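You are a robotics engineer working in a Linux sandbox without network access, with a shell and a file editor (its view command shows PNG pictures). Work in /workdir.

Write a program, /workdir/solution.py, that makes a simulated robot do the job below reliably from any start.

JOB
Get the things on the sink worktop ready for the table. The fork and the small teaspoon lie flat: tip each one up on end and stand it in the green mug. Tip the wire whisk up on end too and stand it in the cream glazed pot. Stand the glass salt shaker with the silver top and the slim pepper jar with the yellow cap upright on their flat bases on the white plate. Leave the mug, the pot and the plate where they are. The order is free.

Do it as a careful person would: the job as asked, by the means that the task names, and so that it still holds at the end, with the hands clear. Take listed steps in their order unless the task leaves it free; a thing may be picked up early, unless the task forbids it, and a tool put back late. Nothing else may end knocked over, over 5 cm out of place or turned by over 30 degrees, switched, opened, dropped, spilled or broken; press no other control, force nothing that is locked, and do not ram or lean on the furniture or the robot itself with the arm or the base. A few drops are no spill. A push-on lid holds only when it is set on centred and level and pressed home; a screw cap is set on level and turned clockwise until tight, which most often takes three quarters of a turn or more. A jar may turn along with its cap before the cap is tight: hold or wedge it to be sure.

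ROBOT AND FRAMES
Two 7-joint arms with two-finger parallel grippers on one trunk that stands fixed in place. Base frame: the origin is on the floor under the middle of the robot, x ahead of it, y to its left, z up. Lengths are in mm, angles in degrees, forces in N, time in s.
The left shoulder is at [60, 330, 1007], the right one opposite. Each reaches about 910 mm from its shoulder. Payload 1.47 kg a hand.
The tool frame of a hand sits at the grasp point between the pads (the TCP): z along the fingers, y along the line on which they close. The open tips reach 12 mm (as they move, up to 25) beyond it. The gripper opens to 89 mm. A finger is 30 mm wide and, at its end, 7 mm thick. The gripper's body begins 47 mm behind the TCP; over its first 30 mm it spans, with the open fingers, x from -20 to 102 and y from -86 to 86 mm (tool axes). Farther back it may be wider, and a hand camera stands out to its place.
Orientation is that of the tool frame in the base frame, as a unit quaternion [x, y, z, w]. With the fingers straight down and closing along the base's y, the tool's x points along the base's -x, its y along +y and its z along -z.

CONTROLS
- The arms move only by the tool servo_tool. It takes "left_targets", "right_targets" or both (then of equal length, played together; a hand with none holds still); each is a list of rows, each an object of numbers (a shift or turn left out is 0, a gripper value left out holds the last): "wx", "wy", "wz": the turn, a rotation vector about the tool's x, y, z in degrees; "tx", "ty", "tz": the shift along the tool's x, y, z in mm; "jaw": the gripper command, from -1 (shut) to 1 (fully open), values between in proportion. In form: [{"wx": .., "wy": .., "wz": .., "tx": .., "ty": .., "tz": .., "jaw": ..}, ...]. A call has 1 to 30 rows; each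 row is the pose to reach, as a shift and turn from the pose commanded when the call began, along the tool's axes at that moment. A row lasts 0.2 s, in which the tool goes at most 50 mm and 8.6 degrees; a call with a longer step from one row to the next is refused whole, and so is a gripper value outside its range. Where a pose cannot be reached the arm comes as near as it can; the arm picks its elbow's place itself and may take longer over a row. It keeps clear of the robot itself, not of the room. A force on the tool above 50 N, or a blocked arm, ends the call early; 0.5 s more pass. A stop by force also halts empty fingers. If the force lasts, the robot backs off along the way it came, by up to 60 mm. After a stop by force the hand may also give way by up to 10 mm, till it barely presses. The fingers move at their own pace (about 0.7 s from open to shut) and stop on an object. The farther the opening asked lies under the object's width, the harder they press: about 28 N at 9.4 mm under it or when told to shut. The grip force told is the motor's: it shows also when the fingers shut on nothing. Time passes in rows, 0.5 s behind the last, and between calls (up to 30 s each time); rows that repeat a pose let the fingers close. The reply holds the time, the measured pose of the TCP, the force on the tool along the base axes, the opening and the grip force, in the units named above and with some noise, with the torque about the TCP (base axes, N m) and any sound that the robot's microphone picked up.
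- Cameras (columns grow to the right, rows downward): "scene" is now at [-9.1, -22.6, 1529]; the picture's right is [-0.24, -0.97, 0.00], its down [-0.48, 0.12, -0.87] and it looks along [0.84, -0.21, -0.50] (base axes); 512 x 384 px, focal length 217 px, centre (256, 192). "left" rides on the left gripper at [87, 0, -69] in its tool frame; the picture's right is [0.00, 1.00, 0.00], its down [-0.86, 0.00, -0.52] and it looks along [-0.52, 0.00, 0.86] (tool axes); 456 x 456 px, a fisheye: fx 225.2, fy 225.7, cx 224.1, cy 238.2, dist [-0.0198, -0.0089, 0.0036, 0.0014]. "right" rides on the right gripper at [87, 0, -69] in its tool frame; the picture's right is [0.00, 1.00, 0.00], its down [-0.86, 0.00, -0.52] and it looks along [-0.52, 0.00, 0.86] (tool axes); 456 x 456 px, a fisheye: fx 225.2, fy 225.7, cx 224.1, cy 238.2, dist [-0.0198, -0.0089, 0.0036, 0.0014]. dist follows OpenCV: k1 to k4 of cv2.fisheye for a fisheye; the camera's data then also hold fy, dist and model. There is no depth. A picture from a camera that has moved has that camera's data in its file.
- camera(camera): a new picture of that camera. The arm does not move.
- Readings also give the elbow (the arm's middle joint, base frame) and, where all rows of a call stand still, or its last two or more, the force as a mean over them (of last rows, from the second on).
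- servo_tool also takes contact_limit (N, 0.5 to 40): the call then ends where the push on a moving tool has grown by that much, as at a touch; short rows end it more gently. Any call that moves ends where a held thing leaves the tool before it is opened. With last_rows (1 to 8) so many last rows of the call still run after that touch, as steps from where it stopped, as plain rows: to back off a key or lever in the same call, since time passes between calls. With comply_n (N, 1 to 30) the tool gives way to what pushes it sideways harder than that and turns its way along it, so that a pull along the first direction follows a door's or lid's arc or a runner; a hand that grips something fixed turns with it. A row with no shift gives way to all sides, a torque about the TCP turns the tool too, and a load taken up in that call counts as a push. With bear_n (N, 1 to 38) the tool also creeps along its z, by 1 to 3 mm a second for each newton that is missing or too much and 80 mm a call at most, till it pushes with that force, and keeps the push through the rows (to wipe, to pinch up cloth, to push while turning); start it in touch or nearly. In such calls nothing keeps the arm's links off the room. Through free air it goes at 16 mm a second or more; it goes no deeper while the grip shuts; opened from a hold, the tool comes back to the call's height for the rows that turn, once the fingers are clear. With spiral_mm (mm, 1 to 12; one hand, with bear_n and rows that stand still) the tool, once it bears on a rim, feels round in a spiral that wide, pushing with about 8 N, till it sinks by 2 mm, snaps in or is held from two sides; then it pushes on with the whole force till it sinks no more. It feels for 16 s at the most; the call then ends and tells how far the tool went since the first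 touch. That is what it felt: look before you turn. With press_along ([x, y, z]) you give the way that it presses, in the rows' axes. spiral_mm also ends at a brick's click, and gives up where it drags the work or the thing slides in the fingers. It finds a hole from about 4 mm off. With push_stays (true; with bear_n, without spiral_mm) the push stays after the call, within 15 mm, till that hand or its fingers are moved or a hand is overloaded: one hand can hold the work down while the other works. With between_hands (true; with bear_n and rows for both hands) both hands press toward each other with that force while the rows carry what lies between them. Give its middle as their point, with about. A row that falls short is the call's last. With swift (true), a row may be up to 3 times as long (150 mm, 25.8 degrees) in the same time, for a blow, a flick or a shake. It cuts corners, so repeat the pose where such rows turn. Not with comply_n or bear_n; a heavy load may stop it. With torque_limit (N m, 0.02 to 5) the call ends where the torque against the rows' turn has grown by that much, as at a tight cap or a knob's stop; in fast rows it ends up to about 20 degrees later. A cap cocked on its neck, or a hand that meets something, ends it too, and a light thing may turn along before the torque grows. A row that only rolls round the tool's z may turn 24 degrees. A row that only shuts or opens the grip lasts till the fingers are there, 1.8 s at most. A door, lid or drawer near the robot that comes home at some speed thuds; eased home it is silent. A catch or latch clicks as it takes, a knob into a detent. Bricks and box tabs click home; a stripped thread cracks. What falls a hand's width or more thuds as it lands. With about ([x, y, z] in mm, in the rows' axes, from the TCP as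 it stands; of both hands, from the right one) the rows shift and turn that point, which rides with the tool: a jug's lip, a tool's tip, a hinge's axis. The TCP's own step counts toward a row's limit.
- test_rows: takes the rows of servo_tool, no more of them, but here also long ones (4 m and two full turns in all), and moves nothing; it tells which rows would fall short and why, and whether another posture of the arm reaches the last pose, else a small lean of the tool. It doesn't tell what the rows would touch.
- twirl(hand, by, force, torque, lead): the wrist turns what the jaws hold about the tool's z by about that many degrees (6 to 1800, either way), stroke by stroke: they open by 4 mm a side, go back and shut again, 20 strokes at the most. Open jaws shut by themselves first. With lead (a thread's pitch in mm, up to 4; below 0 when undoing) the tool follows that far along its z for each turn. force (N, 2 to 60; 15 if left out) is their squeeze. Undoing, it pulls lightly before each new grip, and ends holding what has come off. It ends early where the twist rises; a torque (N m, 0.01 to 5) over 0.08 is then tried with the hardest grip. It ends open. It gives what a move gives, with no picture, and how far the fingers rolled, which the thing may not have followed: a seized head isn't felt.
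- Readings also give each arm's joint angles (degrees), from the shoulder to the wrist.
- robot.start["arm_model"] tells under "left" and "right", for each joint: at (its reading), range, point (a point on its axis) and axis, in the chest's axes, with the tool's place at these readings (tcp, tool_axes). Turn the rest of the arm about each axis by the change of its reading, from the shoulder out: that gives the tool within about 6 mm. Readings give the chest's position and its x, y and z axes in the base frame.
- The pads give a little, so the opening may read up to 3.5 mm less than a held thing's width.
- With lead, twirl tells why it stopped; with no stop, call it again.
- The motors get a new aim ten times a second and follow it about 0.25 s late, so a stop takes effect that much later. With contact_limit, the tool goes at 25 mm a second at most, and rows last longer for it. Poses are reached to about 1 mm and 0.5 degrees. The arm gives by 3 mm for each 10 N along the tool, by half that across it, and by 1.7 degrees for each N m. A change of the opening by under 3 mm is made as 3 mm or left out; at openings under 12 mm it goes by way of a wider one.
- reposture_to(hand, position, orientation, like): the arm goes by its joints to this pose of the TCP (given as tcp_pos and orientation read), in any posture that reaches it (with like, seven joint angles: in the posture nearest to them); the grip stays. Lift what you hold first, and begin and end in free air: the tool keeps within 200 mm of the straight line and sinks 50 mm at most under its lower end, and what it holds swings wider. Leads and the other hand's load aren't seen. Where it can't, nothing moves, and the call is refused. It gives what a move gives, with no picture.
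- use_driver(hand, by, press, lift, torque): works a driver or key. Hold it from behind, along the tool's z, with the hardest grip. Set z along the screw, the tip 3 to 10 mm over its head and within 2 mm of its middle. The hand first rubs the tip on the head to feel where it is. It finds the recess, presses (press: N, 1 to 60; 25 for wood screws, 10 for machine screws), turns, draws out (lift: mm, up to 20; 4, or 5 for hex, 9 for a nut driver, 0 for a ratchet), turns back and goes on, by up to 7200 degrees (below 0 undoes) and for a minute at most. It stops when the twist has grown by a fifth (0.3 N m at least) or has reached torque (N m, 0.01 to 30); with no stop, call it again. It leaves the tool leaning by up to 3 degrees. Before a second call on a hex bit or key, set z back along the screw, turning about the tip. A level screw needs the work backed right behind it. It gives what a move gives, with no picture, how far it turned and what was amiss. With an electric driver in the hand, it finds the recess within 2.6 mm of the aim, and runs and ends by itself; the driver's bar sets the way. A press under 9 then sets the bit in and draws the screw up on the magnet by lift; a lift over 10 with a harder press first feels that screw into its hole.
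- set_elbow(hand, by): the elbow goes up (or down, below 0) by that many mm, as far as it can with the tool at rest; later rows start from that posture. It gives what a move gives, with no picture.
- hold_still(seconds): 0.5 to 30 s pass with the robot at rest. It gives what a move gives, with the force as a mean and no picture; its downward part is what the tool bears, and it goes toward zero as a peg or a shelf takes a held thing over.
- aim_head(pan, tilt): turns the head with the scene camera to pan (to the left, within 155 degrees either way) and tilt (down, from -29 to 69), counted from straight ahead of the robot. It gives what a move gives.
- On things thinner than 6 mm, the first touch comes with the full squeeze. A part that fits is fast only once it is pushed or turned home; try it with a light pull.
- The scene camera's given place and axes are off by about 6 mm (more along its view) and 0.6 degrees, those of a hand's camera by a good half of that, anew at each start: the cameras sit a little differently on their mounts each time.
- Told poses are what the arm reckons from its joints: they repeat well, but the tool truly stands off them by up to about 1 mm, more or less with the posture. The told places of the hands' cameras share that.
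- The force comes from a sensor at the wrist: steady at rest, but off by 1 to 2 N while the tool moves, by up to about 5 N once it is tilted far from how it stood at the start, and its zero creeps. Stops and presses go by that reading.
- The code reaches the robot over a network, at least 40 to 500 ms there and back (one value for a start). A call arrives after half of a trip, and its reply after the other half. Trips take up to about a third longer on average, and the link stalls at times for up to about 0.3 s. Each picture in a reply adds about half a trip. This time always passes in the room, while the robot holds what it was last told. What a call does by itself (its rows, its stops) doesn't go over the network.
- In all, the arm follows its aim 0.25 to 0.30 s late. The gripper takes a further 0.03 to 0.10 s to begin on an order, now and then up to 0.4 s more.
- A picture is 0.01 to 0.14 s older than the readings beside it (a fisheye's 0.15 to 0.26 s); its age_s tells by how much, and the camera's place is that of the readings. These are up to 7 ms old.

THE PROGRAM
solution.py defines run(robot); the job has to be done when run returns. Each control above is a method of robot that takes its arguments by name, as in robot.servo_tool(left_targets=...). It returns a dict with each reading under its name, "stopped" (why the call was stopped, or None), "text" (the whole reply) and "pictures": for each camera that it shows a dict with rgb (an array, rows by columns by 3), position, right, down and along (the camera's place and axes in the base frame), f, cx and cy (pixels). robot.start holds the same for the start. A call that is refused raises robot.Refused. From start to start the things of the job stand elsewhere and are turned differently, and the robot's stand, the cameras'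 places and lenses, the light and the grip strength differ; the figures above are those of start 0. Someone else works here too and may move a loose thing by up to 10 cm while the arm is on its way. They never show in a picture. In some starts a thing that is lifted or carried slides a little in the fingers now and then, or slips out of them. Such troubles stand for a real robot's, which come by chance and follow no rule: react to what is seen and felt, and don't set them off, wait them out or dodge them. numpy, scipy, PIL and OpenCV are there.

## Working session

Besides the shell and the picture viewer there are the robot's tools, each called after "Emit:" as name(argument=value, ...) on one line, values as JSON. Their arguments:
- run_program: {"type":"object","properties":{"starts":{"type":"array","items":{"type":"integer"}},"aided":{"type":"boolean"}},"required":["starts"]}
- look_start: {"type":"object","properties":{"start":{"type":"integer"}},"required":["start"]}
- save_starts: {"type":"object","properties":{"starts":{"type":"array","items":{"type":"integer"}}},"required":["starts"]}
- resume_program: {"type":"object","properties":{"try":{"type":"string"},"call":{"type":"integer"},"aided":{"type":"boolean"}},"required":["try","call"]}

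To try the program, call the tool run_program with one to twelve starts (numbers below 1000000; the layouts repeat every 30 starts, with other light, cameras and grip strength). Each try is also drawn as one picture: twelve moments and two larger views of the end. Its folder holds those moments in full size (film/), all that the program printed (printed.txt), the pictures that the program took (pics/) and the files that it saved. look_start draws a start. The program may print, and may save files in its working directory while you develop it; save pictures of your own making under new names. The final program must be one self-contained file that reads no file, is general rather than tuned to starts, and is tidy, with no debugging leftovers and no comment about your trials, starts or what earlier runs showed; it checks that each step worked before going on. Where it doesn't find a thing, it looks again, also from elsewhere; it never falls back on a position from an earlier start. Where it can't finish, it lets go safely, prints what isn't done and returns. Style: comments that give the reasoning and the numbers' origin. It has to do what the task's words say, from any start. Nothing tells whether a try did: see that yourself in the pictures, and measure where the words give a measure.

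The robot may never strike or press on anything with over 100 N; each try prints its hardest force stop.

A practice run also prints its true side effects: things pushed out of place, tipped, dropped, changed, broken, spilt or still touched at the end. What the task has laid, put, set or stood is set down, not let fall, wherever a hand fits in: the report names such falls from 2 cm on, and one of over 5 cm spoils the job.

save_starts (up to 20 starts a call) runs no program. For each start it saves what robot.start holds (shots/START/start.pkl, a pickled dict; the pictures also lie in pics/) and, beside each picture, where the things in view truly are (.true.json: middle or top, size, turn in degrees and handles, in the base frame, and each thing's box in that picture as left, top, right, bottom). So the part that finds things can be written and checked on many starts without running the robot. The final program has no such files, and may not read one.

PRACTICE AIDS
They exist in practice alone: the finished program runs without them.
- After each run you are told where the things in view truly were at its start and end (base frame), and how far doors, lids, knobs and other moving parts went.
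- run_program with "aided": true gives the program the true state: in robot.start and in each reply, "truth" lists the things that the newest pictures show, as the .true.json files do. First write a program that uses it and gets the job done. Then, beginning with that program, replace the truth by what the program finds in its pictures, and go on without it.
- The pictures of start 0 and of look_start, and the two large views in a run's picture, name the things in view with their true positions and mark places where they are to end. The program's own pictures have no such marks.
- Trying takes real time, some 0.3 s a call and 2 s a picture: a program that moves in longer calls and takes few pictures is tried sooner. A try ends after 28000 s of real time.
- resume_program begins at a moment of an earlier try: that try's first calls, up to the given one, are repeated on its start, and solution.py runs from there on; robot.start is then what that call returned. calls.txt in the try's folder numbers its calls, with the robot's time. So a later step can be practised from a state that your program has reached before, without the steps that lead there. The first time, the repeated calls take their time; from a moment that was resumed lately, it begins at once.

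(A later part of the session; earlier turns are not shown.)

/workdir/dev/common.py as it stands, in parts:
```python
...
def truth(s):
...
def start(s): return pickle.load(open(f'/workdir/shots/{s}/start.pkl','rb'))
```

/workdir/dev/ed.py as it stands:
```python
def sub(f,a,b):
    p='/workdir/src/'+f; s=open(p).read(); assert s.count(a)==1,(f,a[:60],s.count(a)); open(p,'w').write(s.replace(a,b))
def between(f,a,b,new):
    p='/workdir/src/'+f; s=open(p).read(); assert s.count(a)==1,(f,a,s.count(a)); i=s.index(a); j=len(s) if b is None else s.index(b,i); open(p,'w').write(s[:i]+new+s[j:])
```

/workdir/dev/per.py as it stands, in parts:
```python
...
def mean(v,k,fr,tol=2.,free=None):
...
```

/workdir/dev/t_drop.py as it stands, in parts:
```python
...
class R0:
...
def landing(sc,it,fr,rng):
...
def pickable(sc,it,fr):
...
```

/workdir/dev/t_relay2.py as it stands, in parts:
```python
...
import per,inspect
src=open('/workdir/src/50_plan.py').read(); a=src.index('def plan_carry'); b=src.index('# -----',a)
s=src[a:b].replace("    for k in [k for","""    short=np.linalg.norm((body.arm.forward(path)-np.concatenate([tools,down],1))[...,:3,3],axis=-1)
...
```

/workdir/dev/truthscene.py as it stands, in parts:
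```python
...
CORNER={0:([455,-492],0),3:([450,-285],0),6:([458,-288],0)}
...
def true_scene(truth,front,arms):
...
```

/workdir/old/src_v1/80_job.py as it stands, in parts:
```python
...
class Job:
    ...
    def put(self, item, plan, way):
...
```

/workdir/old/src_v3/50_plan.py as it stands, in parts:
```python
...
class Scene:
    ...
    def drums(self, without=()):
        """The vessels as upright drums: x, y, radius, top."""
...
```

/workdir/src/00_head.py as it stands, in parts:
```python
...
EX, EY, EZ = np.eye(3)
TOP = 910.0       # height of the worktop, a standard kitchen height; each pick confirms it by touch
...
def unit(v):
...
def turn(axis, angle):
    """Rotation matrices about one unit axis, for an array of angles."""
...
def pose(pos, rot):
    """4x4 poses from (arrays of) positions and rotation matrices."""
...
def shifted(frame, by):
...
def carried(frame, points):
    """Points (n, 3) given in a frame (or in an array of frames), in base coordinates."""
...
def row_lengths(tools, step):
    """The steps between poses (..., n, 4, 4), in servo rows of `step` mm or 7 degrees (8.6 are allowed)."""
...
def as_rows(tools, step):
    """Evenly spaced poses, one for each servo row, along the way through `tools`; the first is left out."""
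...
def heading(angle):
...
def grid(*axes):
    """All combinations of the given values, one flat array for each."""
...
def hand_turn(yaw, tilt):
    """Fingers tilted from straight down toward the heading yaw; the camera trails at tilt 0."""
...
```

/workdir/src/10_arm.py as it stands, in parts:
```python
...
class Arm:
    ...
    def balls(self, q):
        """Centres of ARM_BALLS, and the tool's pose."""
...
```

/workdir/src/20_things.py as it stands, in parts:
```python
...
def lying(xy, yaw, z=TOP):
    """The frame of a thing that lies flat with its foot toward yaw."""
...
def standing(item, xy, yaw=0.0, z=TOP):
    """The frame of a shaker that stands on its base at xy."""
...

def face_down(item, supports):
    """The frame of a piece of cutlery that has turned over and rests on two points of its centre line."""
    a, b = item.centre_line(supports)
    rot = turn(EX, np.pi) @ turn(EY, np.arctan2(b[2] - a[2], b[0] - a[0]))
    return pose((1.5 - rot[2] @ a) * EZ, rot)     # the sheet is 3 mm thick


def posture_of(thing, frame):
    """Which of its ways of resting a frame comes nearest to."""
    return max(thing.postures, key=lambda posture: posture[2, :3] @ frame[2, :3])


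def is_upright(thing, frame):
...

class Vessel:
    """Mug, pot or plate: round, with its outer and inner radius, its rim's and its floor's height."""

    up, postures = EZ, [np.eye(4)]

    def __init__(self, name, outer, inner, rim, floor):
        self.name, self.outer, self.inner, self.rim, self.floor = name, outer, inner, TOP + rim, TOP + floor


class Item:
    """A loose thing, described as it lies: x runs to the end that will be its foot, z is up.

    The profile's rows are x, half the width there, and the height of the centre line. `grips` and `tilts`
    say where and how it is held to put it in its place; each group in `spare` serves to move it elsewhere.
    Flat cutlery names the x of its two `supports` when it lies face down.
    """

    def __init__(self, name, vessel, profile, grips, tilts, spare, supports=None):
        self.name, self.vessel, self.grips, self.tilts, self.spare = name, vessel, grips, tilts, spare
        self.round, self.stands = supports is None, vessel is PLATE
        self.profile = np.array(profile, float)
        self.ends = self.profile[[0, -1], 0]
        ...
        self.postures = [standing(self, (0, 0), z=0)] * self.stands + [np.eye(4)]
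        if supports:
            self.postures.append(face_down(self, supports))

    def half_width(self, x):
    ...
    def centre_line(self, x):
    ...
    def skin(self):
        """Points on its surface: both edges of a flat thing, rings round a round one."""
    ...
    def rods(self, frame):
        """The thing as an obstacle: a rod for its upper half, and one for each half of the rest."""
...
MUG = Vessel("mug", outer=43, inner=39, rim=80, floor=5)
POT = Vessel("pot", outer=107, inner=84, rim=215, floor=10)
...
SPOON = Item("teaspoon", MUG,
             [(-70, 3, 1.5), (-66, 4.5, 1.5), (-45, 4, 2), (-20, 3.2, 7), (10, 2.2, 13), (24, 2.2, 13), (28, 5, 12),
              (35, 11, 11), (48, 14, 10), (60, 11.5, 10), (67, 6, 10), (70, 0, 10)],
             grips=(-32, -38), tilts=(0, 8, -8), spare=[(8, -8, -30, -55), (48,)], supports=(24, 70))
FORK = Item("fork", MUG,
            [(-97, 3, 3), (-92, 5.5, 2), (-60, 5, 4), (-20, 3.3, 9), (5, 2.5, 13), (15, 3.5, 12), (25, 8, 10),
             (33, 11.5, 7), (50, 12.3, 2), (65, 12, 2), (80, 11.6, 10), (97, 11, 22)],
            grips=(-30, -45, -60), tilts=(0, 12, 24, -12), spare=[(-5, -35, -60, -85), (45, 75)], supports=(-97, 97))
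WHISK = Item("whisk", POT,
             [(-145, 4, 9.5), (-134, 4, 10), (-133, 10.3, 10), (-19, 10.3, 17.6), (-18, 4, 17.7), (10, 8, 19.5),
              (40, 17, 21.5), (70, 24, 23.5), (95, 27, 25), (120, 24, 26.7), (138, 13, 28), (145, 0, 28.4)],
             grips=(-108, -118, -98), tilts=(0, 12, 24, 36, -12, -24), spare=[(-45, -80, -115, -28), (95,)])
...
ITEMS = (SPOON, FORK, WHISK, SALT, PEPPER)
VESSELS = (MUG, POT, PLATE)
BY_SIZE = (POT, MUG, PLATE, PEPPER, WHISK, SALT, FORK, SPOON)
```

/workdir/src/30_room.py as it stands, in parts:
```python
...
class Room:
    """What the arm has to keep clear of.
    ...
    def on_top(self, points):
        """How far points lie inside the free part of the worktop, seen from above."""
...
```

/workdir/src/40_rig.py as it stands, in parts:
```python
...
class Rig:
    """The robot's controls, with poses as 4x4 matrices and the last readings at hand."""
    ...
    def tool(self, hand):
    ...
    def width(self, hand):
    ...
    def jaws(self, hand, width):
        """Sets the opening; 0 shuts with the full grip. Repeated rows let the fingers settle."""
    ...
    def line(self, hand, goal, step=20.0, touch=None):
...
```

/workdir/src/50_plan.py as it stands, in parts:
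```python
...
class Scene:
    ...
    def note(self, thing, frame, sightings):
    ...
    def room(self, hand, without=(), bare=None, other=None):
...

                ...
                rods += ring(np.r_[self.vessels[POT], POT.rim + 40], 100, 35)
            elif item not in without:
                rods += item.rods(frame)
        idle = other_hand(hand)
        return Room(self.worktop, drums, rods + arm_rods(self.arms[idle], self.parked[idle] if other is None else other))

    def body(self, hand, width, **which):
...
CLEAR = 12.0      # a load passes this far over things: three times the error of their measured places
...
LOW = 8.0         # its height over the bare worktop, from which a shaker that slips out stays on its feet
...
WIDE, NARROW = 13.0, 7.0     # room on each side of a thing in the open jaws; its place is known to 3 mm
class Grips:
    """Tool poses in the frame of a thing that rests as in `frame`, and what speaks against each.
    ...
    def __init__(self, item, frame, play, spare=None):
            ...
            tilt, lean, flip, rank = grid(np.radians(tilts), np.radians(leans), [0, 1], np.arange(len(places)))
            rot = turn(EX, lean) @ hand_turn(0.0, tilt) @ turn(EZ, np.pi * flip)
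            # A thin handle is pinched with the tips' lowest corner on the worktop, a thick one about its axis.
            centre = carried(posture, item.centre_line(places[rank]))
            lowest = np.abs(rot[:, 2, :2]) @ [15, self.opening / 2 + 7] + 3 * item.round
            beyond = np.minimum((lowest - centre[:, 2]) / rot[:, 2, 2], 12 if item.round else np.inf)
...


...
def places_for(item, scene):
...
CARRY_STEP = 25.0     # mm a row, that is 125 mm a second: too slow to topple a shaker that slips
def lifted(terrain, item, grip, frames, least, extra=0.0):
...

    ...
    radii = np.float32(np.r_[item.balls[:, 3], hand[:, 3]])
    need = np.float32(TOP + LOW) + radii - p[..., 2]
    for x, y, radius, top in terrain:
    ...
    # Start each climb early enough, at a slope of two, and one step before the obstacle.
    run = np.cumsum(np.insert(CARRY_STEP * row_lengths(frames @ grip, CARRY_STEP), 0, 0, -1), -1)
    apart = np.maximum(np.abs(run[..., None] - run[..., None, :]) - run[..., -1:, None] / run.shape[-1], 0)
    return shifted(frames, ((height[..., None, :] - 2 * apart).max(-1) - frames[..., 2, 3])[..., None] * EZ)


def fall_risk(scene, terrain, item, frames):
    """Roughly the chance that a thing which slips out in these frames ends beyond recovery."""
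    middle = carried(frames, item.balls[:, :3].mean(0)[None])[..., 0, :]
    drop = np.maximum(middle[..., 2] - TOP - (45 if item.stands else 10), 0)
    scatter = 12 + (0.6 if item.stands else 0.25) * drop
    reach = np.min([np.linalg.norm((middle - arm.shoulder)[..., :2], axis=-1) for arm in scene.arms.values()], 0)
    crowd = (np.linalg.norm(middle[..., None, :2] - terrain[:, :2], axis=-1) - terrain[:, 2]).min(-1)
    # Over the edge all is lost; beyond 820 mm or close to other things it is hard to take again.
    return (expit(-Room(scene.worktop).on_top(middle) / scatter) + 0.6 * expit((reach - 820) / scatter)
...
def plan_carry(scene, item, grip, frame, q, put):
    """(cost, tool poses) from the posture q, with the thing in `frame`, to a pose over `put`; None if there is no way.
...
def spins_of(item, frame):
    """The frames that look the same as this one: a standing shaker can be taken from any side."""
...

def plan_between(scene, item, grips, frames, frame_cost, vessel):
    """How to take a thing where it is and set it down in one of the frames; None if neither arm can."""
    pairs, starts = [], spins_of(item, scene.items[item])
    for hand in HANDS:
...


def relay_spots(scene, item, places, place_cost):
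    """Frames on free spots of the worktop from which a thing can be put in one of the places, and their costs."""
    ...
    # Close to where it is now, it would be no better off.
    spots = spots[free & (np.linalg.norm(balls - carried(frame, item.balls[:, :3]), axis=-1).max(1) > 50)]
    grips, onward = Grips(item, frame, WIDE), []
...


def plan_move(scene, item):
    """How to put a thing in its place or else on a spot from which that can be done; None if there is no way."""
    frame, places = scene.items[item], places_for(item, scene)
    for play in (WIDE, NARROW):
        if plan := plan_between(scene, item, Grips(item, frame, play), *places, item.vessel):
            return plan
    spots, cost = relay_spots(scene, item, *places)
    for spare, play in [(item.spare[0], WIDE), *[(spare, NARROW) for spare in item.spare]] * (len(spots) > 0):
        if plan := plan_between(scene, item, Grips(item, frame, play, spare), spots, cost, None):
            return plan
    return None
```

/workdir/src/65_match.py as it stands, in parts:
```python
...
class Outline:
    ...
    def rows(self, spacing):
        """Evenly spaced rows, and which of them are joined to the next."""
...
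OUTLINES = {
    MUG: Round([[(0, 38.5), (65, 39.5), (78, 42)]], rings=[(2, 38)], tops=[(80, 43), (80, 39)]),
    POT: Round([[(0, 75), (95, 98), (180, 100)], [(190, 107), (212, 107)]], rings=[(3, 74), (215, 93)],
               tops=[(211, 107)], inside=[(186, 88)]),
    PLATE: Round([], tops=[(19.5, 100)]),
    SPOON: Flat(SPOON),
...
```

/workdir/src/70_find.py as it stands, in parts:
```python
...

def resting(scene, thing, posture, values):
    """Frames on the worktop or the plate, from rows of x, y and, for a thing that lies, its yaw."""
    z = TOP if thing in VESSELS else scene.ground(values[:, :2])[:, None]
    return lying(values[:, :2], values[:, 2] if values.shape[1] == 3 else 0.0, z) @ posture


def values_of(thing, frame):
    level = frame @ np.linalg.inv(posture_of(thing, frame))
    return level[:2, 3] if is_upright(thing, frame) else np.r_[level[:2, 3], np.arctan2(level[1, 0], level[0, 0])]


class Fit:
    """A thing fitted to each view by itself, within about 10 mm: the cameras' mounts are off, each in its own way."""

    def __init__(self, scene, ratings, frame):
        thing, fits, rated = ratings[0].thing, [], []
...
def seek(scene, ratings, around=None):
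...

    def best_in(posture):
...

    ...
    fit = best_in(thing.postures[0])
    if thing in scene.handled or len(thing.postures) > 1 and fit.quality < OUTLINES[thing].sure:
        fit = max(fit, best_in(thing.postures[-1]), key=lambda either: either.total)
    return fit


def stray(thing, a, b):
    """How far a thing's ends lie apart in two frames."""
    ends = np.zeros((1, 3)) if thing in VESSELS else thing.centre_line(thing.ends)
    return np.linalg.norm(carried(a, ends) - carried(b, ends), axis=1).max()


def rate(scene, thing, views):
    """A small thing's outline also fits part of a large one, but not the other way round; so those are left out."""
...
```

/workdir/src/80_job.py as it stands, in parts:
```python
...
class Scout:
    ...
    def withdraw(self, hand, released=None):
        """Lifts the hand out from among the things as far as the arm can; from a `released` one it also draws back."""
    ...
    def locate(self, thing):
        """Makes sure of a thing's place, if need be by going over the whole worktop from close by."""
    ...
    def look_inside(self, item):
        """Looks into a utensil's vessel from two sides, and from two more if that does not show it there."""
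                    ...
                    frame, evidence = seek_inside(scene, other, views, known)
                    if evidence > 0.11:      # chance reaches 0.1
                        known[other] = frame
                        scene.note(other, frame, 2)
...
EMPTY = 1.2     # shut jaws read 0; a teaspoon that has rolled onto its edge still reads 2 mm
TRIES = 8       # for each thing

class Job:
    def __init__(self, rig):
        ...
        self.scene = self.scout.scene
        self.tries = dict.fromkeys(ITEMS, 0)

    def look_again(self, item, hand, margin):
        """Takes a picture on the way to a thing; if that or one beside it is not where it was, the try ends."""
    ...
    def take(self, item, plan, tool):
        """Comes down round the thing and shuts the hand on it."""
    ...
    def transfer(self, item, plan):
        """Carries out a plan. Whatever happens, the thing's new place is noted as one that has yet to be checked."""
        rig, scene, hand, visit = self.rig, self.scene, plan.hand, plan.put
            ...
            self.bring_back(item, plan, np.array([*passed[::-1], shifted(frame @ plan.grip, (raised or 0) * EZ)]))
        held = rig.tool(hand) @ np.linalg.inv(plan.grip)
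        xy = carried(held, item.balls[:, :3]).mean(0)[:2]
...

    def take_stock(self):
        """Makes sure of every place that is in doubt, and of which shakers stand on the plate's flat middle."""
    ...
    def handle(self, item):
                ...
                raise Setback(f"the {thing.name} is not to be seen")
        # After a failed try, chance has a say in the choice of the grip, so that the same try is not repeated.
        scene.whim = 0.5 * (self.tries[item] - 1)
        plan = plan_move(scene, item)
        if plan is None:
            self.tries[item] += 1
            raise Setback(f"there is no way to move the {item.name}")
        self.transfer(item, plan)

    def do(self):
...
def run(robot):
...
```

View /workdir/pics/a.png

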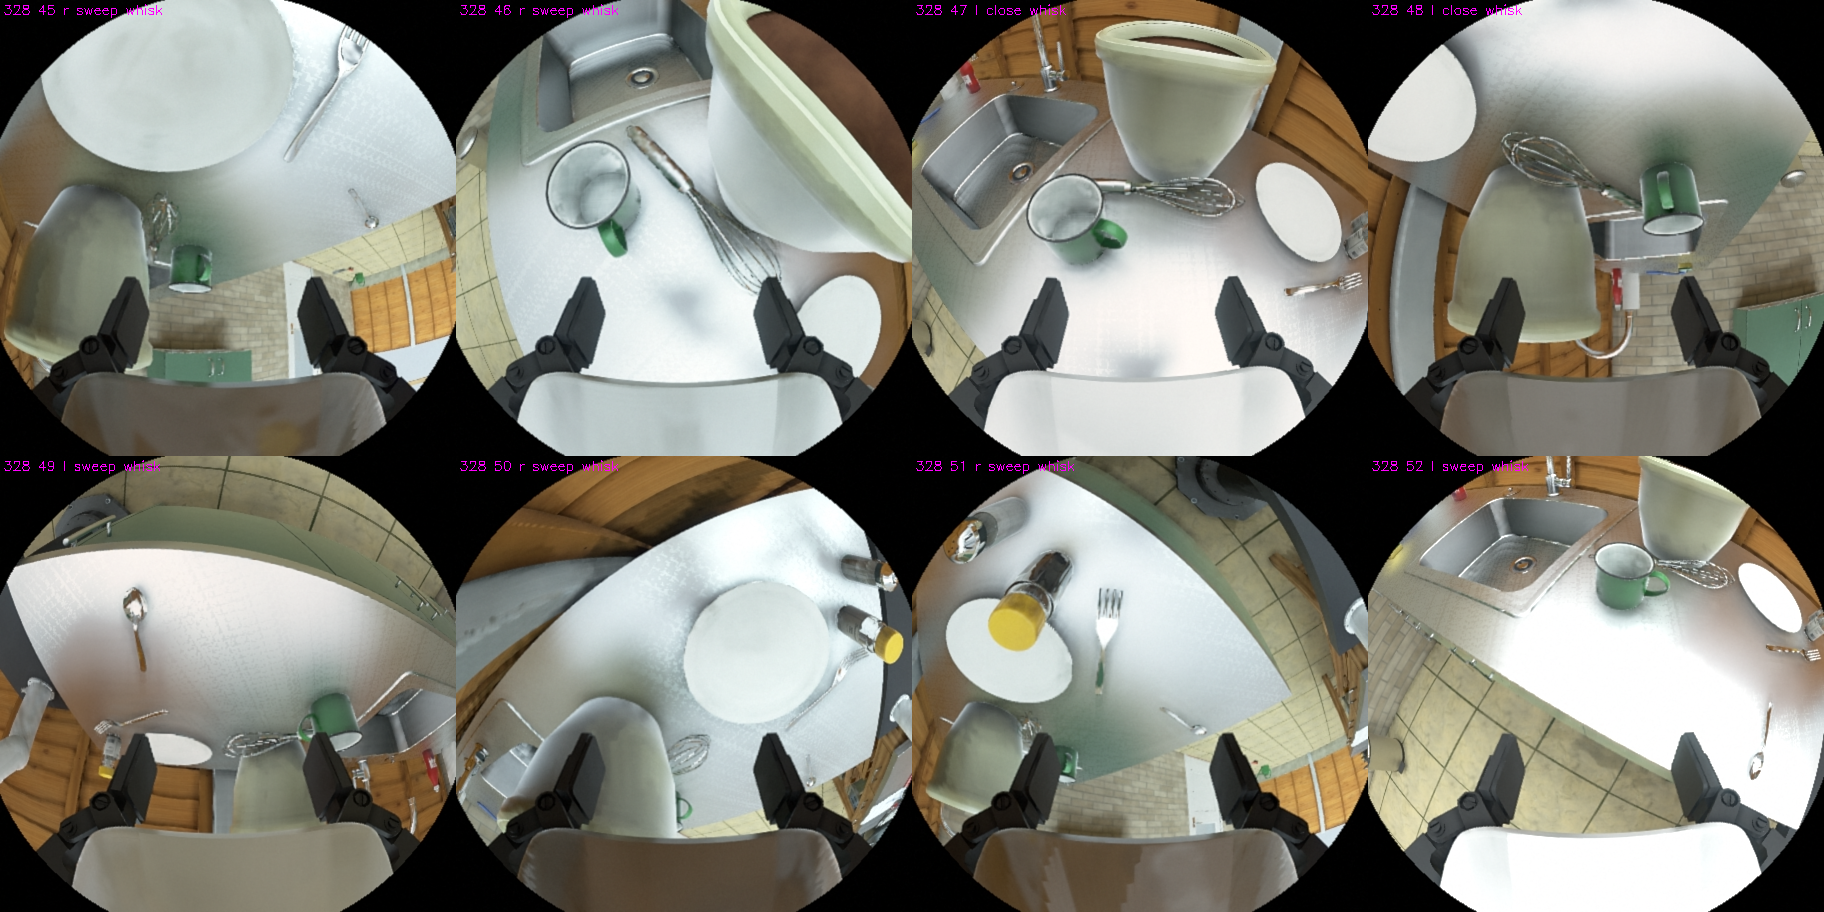

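```bash
cd /workdir/dev; cat > e1.py <<'E'
from ed import *
# postures from three supports
between('20_things.py','def face_down','def posture_of','''def propped(item, supports):
    """The frame of a piece of cutlery that rests on three points: an x, and a side from -1 to 1, for each."""
    x, side = np.array(supports, float).T
    a, b, c = item.centre_line(x) + (side * item.half_width(x))[:, None] * EY
    up = np.cross(b - a, c - a)
    up = unit(up * (up @ (item.centre_line(-40) - a)))     # the handle is above that plane, or else in it
    along = unit(EX - up[0] * up)
    return pose((1.5 - up @ a) * EZ, [along, np.cross(up, along), up])     # the sheet is 3 mm thick


''')
sub('20_things.py','''    Flat cutlery names the x of its two `supports` when it lies face down.
''','''    Flat cutlery names its `supports` for each other way in which it can rest: face down, or on an edge.
''')
sub('20_things.py','spare, supports=None):','spare, supports=()):')
sub('20_things.py','supports is None, vessel','not supports, vessel')
sub('20_things.py','''        if supports:
            self.postures.append(face_down(self, supports))
''','''        self.postures += [propped(self, three) for three in supports]
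''')
sub('20_things.py','''(48,)], supports=(24, 70))''','''(48,)],
             supports=[[(24, 1), (24, -1), (70, 0)]])''')
sub('20_things.py','''(45, 75)], supports=(-97, 97))''','''(45, 75)],
            supports=[[(-97, 0), (97, 1), (97, -1)], [(-92, 1), (50, 1), (97, 1)], [(-92, -1), (50, -1), (97, -1)]])''')
sub('20_things.py',"# the handle is above that plane, or else in it","# the handle lies above their plane")
# grips follow the handle's direction
sub('50_plan.py','''            rot = turn(EX, lean) @ hand_turn(0.0, tilt) @ turn(EZ, np.pi * flip)
''','''            behind, centre, ahead = (carried(posture, item.centre_line(places[rank] + dx)) for dx in (-12, 0, 12))
            bend = np.arctan2((ahead - behind)[:, 1], (ahead - behind)[:, 0])     # a fork on its edge lies in a curve
            rot = turn(EZ, bend) @ turn(EX, lean) @ hand_turn(0.0, tilt) @ turn(EZ, np.pi * flip)
''')
sub('50_plan.py','''            centre = carried(posture, item.centre_line(places[rank]))
''','')
# draw out
between('50_plan.py','    need = np.float32(TOP + LOW)','    apart = np.maximum','''    run = np.cumsum(np.insert(CARRY_STEP * row_lengths(frames @ grip, CARRY_STEP), 0, 0, -1), -1)
    need = np.float32(TOP + LOW) + radii - p[..., 2]
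    for x, y, radius, top in terrain:
        out = np.hypot(p[..., 0] - x, p[..., 1] - y) - radius
        if top > TOP + 75:
            # What starts close beside a tall thing, or under the pot's 32 mm of flare, may stay low while it draws away.
            lack = np.minimum(radii + CLEAR + 1 - out[..., :1, :], CLEAR + 35)
            out += np.maximum(lack - 0.4 * run[..., None], 0)
        under = (radii + CLEAR) ** 2 - np.maximum(out, 0) ** 2
        need = np.where(under > 0, np.maximum(need, top + np.sqrt(np.abs(under)) - p[..., 2]), need)
    height = np.maximum(frames[..., 2, 3] + need.max(-1) + extra, least)
    # Start each climb early enough, at a slope of two, and one step before the obstacle.
''')
# verified relays
sub('50_plan.py','''def plan_between(scene, item, grips, frames, frame_cost, vessel):
    """How to take a thing where it is and set it down in one of the frames; None if neither arm can."""
    pairs, starts = [], spins_of(item, scene.items[item])''','''def plan_between(scene, item, start, grips, frames, frame_cost, vessel):
    """How to take a thing in the frame `start` and set it down in one of the frames; None if neither arm can."""
    pairs, starts = [], spins_of(item, start)''')
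between('50_plan.py','def plan_move',None,'''def plan_move(scene, item):
    """How to put a thing in its place or else on a spot from which that can be done; None if there is no way."""
    frame, places = scene.items[item], places_for(item, scene)

    def placing(start, play):
        return plan_between(scene, item, start, Grips(item, start, play), *places, item.vessel)

    if plan := placing(frame, WIDE) or placing(frame, NARROW):
        return plan
    (spots, cost), unproven = relay_spots(scene, item, *places), None
    for spare, play in [(item.spare[0], WIDE), *[(spare, NARROW) for spare in item.spare]]:
        grips = Grips(item, frame, play, spare)
        while len(spots) and (plan := plan_between(scene, item, frame, grips, spots, cost, None)):
            if placing(plan.put.frame, WIDE):
                return plan
            # Spots near that one, with the thing turned alike, will be no better.
            unproven, other = unproven or plan, stray(item, spots, plan.put.frame) > 0.6 * np.ptp(item.ends) + 30
            spots, cost = spots[other], cost[other]
    return unproven
''')
between('70_find.py','def stray','def rate','')
sub('20_things.py','class Vessel:','''def stray(thing, a, b):
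    """How far a thing's ends lie apart in two frames (or arrays of them)."""
    ends = np.zeros((1, 3)) if thing in VESSELS else thing.centre_line(thing.ends)
    return np.linalg.norm(carried(a, ends) - carried(b, ends), axis=-1).max(-1)


class Vessel:''')
sub('50_plan.py',"spots = spots[free & (np.linalg.norm(balls - carried(frame, item.balls[:, :3]), axis=-1).max(1) > 50)]","spots = spots[free & (stray(item, spots, frame) > 50)]")
# across the plate's rim
between('70_find.py','def resting','def values_of','''def resting(scene, thing, posture, values):
    """Frames on the worktop or the plate, from rows of x, y and, for a thing that lies, its yaw."""
    xy = values[:, :2]
    if is_upright(thing, posture):
        return lying(xy, 0.0, TOP if thing in VESSELS else scene.ground(xy)[:, None]) @ posture
    # It may lie across the plate's rim, on the two points to either side of its middle that hold it highest.
    x, (a, b) = np.linspace(*thing.ends, 12, dtype=np.float32), grid(range(6), range(6, 12))
    ground = np.float32(scene.ground(xy[:, None] + x[:, None] * heading(values[:, 2:])[..., :2]))
    slope = (ground[:, b] - ground[:, a]) / (x[b] - x[a])
    z = ground[:, a] - slope * x[a]
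    slope = np.take_along_axis(slope, z.argmax(1)[:, None], 1)[:, 0]
    return lying(xy, values[:, 2], z.max(1)[:, None]) @ pose(np.zeros(3), turn(EY, -np.arctan(slope))) @ posture


''')
sub('70_find.py','''    if thing in scene.handled or len(thing.postures) > 1 and fit.quality < OUTLINES[thing].sure:
        fit = max(fit, best_in(thing.postures[-1]), key=lambda either: either.total)
    return fit
''','''    others = thing.postures[1:] if thing in scene.handled else thing.postures[1:2] * (fit.quality < OUTLINES[thing].sure)
    return max([fit, *map(best_in, others)], key=lambda fit: fit.total)
''')
sub('70_find.py',"thing.postures[1:2] * (fit.quality < OUTLINES[thing].sure)","thing.postures[1:2] * int(fit.quality < OUTLINES[thing].sure)")
E
python3 e1.py; export OMP_NUM_THREADS=1; python3 - <<'E'
from per import *
for it in (SPOON,FORK):
    for p in it.postures: print(it.name,np.degrees(np.arccos(p[2,2])).round(),p[:3].round(2).tolist(),carried(p,it.skin())[:,2].min().round(1))
E
```

```text
teaspoon 0.0 [[1.0, 0.0, 0.0, 0.0], [0.0, 1.0, 0.0, 0.0], [0.0, 0.0, 1.0, 0.0]] 1.5
teaspoon 176.0 [[1.0, 0.0, -0.07, 0.0], [0.0, -1.0, 0.0, 0.0], [-0.07, -0.0, -1.0, 16.03]] 1.5
fork 0.0 [[1.0, 0.0, 0.0, 0.0], [0.0, 1.0, 0.0, 0.0], [0.0, 0.0, 1.0, 0.0]] 2.0
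fork 174.0 [[1.0, 0.0, 0.1, 0.0], [0.0, -1.0, 0.0, 0.0], [0.1, 0.0, -1.0, 13.94]] 1.5
fork 100.0 [[1.0, 0.05, 0.01, 0.0], [0.0, -0.17, 0.98, 0.0], [0.05, -0.98, -0.17, 11.59]] 0.8
fork 100.0 [[1.0, -0.05, 0.01, 0.0], [0.0, -0.17, -0.98, 0.0], [0.05, 0.98, -0.17, 11.59]] 0.8
```

```bash
cd /workdir/dev; cat > e2.py <<'E'
from ed import *
sub('50_plan.py','''            elif item not in without:
                rods += item.rods(frame)
''','''            elif item not in without:
                rods += item.rods(frame)
            if item in self.handled and not item.stands and not self.sightings[item]:     # it may be in its vessel
                drums.append((*self.vessels[item.vessel], item.vessel.outer + 45, TOP + np.ptp(item.ends)))
''')
sub('80_job.py','''                    if evidence > 0.11:      # chance reaches 0.1
''','''                    if evidence > 0.11 and (other is item or scene.sightings[other]):     # chance seldom passes 0.1
''')
between('80_job.py','''        held = rig.tool(hand) @ np.linalg.inv(plan.grip)''','    def take_stock','''        held, done = rig.tool(hand) @ np.linalg.inv(plan.grip), arrived and rig.width(hand) > EMPTY
        xy = carried(held, item.balls[:, :3]).mean(0)[:2]
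        if done:
            rig.jaws(hand, plan.grips.release)
            rig.line(hand, shifted(rig.tool(hand), visit.away[:3, 3] - visit.tool[:3, 3]), step=10)
        self.scout.withdraw(hand, item if arrived else None)
        for other in scene.placed:     # what was there before may have been knocked
            if other.vessel is plan.vessel:
                scene.sightings[other] = 1
        if plan.vessel in (MUG, POT) and np.linalg.norm(xy - scene.vessels[plan.vessel]) < plan.vessel.outer + 70:
            scene.placed.add(item)
            scene.note(item, visit.frame, int(done))
        else:
            scene.note(item, standing(item, xy) if item.stands else lying(xy, np.arctan2(held[1, 0], held[0, 0])), 0)
        return done

    def check(self, item):
        """Makes sure that a utensil is in its vessel, or else finds where it lies.

        Two of three signs have to speak for the vessel: it was let go in there, it shows in there, it lies nowhere else.
        """
        scene = self.scene
        signs = (scene.sightings[item] > 0) + self.scout.look_inside(item)
        if signs == 2:
            return
        frame = scene.items[item]
        scene.placed.discard(item)
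        scene.note(item, lying(frame[:2, 3], 0.0), 0)
        if not self.scout.locate(item) and signs == 1:
            scene.placed.add(item)
            scene.note(item, frame, 2)

''')
sub('80_job.py','''        """Carries out a plan. Whatever happens, the thing's new place is noted as one that has yet to be checked."""''',
'''        """Carries out a plan and tells whether that worked. The thing's new place has yet to be checked."""''')
sub('80_job.py','''        # After a failed try, chance has a say in the choice of the grip, so that the same try is not repeated.
        scene.whim = 0.5 * (self.tries[item] - 1)
''','''        # After a failed try, chance has a say in the choice of the grip, so that the same try is not repeated.
        scene.whim = 0.5 * self.failures[item]
        self.failures[item] += 1
''')
sub('80_job.py','''        self.transfer(item, plan)
''','''        if self.transfer(item, plan):
            self.failures[item] = 0
''')
sub('80_job.py','''        self.tries = dict.fromkeys(ITEMS, 0)
''','''        self.tries = dict.fromkeys(ITEMS, 0)
        self.failures = dict.fromkeys(ITEMS, 0)     # since the last move that went as planned
''')
sub('80_job.py','TRIES = 8 ','TRIES = 10')
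E
python3 e2.py; cat > t_drop2.py <<'E'
from t_drop import *
# full plan_move from simulated landings; usage: tag layouts...
if __name__=='__main__':
  bad=[]
  for s in map(int,sys.argv[2:]):
    d=start(s); rig=Rig(R0(d)); sc=true_scene(truth(s).values(),CORNER.get(s,[None])[0],rig.arms); out=[]; rng=np.random.default_rng(s); t0=time.time()
    for k in BY_SIZE: sc.sightings[k]=2
    for it in ITEMS:
      res=''
      for n in range(3):
        p=plan_move(sc,it)
        if p is None: res+=' NONE'; del sc.items[it]; break
        c,tools=plan_carry(sc,it,p.grip,p.take.frame,p.take.posture,p.put); rows=as_rows([p.take.tool,*tools],25)@np.linalg.inv(p.grip)
        for k in (np.array({SPOON:[.4,.6,.75,.9],FORK:[.55,.75,.9],WHISK:[.55,.8]}.get(it,[]))*len(rows)).astype(int) if p.vessel else []:
            fr=landing(sc,it,rows[k],rng)
            if fr is None: res+='?'; continue
            if Room(sc.worktop).on_top(carried(fr,it.balls[:,:3]).mean(0))<0: res+='O'; continue
            sc.items[it]=fr; q=plan_move(sc,it)
            r='.' if q and q.vessel else 'r' if q else 'X' if pickable(sc,it,fr)<0 else 'C'
            res+=r
            if q is None: bad.append((s,it.name,{k.name:v for k,v in sc.items.items()},[k.name for k in sc.placed]))
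        sc.items[it]=p.put.frame; res+=' ' if p.vessel else 'R'
        if p.vessel: sc.placed.add(it); break
      out.append(it.name[:2]+' '+res)
    print(s,'| '.join(out),'%.0f'%(time.time()-t0),flush=True)
    pickle.dump(bad,open('bad%s.pkl'%sys.argv[1],'wb'))
E
export OMP_NUM_THREADS=1; python3 t_case.py 025_start326 156 fork tea whisk | tail -2 & python3 t_case.py 025_start328 149 whisk tea fork| tail -12; wait
```

```text
None 13.0 left 36 reach 0 clear 11 both 0 solv 0 visits 0 ok 0
None 13.0 right 36 reach 0 clear 11 both 0 solv 0 visits 0 ok 0
None 7.0 left 36 reach 0 clear 12 both 0 solv 0 visits 0 ok 0
None 7.0 right 36 reach 0 clear 12 both 0 solv 0 visits 0 ok 0
(-45, -80, -115, -28) 13.0 left 248 reach 0 clear 16 both 0 solv 0 visits 0 ok 0
(-45, -80, -115, -28) 13.0 right 248 reach 52 clear 16 both 0 solv 0 visits 0 ok 0
(-45, -80, -115, -28) 7.0 left 320 reach 0 clear 20 both 0 solv 0 visits 0 ok 0
(-45, -80, -115, -28) 7.0 right 320 reach 68 clear 20 both 0 solv 0 visits 0 ok 0
(95,) 7.0 left 110 reach 10 clear 0 both 0 solv 0 visits 0 ok 0
(95,) 7.0 right 110 reach 50 clear 0 both 0 solv 0 visits 0 ok 0
spots 49
None 2.270613431930542
spots 150
('right', None) 9.713624000549316
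```

```bash
cd /workdir/dev; export OMP_NUM_THREADS=1; nohup python3 t_drop2.py 0 $(seq 0 14) > o0 2>&1 &
cd /workdir/dev; export OMP_NUM_THREADS=1; nohup python3 t_drop2.py 1 $(seq 15 29) > o1 2>&1 &
sleep 570; cat /workdir/dev/o0 /workdir/dev/o1
```

```text
0 te rrr. | fo .X. | wh rO | sa  | pe   53
1 te rrrr | fo .OO | wh rr | sa  | pe   48
2 te r..X | fo rrr | wh rr | sa  | pe   60
3 te .... | fo ... | wh .O | sa  | pe   34
4 te .rr. | fo .rr | wh rr | sa  | pe   75
5 te .r.r | fo rX. | wh .. | sa  | pe   42
6 te .rr. | fo ... | wh .X | sa  | pe   50
7 te ..rr | fo ..r | wh r. | sa  | pe   55
8 te Xrrr | fo rr. | wh rr | sa  | pe   81
9 te rrrX | fo rrO | wh rr | sa  | pe   60
15 te rrX. | fo r.. | wh r. | sa  | pe   52
16 te ..Cr | fo rr. | wh Rrr | sa  | pe   58
17 te rrrX | fo .rr | wh Rrr | sa  | pe   69
18 te .rXX | fo rOr | wh r. | sa  | pe   47
19 te rrrr | fo rr. | wh .. | sa  | pe   56
20 te rrrX | fo rrr | wh Rrr | sa  | pe   80
21 te .rrr | fo .rO | wh r. | sa  | pe   56
22 te .rrO | fo rrr | wh .r | sa  | pe   46
23 te .rrr | fo r.O | wh rr | sa  | pe   65
```

```bash
sleep 330; cat /workdir/dev/o0 /workdir/dev/o1 | sort -n | tail -22; cd /workdir/dev; cat v_bad.py; pgrep -f t_drop2
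```

```text
7 te ..rr | fo ..r | wh r. | sa  | pe   55
8 te Xrrr | fo rr. | wh rr | sa  | pe   81
9 te rrrX | fo rrO | wh rr | sa  | pe   60
10 te .rrX | fo rrO | wh r. | sa  | pe   50
11 te rr.r | fo rrr | wh .r | sa  | pe   63
12 te rrrX | fo rOX | wh r. | sa  | pe   51
13 te OOrO | fo rrr | wh RrO | sa  | pe   50
14 te .rOX | fo r.O | wh r. | sa  | pe   43
15 te rrX. | fo r.. | wh r. | sa  | pe   52
16 te ..Cr | fo rr. | wh Rrr | sa  | pe   58
17 te rrrX | fo .rr | wh Rrr | sa  | pe   69
18 te .rXX | fo rOr | wh r. | sa  | pe   47
19 te rrrr | fo rr. | wh .. | sa  | pe   56
20 te rrrX | fo rrr | wh Rrr | sa  | pe   80
21 te .rrr | fo .rO | wh r. | sa  | pe   56
22 te .rrO | fo rrr | wh .r | sa  | pe   46
23 te .rrr | fo r.O | wh rr | sa  | pe   65
24 te rrrr | fo rrr | wh rr | sa  | pe   74
25 te .rrr | fo rrr | wh rr | sa  | pe   95
26 te R.rrr | fo rO. | wh rr | sa  | pe   60
27 te ..r. | fo rrr | wh Rrr | sa  | pe   73
28 te rrrr | fo rrX | wh rr | sa  | pe   61
from t_drop import *
import re
from show import sheet
bad=pickle.load(open('bad0.pkl','rb'))+pickle.load(open('bad1.pkl','rb')); byname={i.name:i for i in ITEMS}; ims=[];lab=[]
for s,name,items,placed in bad:
    if not re.search(sys.argv[1],name): continue
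    d=start(s); rig=Rig(R0(d)); tr=truth(s).values(); sc=true_scene(tr,CORNER.get(s,[None])[0],rig.arms)
    im=np.full((220,220,3),255,'u1'); k=220/900; P=lambda p:(int(110-(p[1]+100)*k),int(220-(p[0]-280)*k))
    cv2.polylines(im,[np.int32([P(p) for p in sc.spot([0,DEPTH,DEPTH,0],[0,0,620,620])])],True,(0,0,0))
    for v,xy in sc.vessels.items(): cv2.circle(im,P(xy),int(v.outer*k),(0,150,0))
    for a in rig.arms.values(): cv2.circle(im,P(a.shoulder),int(820*k),(200,200,255))
    for n,fr in items.items():
        it=byname[n]
        for b,r in zip(carried(fr,it.balls[:,:3]),it.balls[:,3]): cv2.circle(im,P(b),max(int(r*k),1),(255,0,0) if n==name else (120,120,120),-1)
    ims.append(im); lab.append('%d %s'%(s,name[:2]))
sheet(ims[:54],'/workdir/pics/a.png',9,220,lab[:54]); print(len(ims))
8452
```

```bash
sleep 45; cd /workdir/dev; python3 v_bad.py . ; python3 build.py 99 truthscene.py logger.py
```

```text
17
undefined: set()
```

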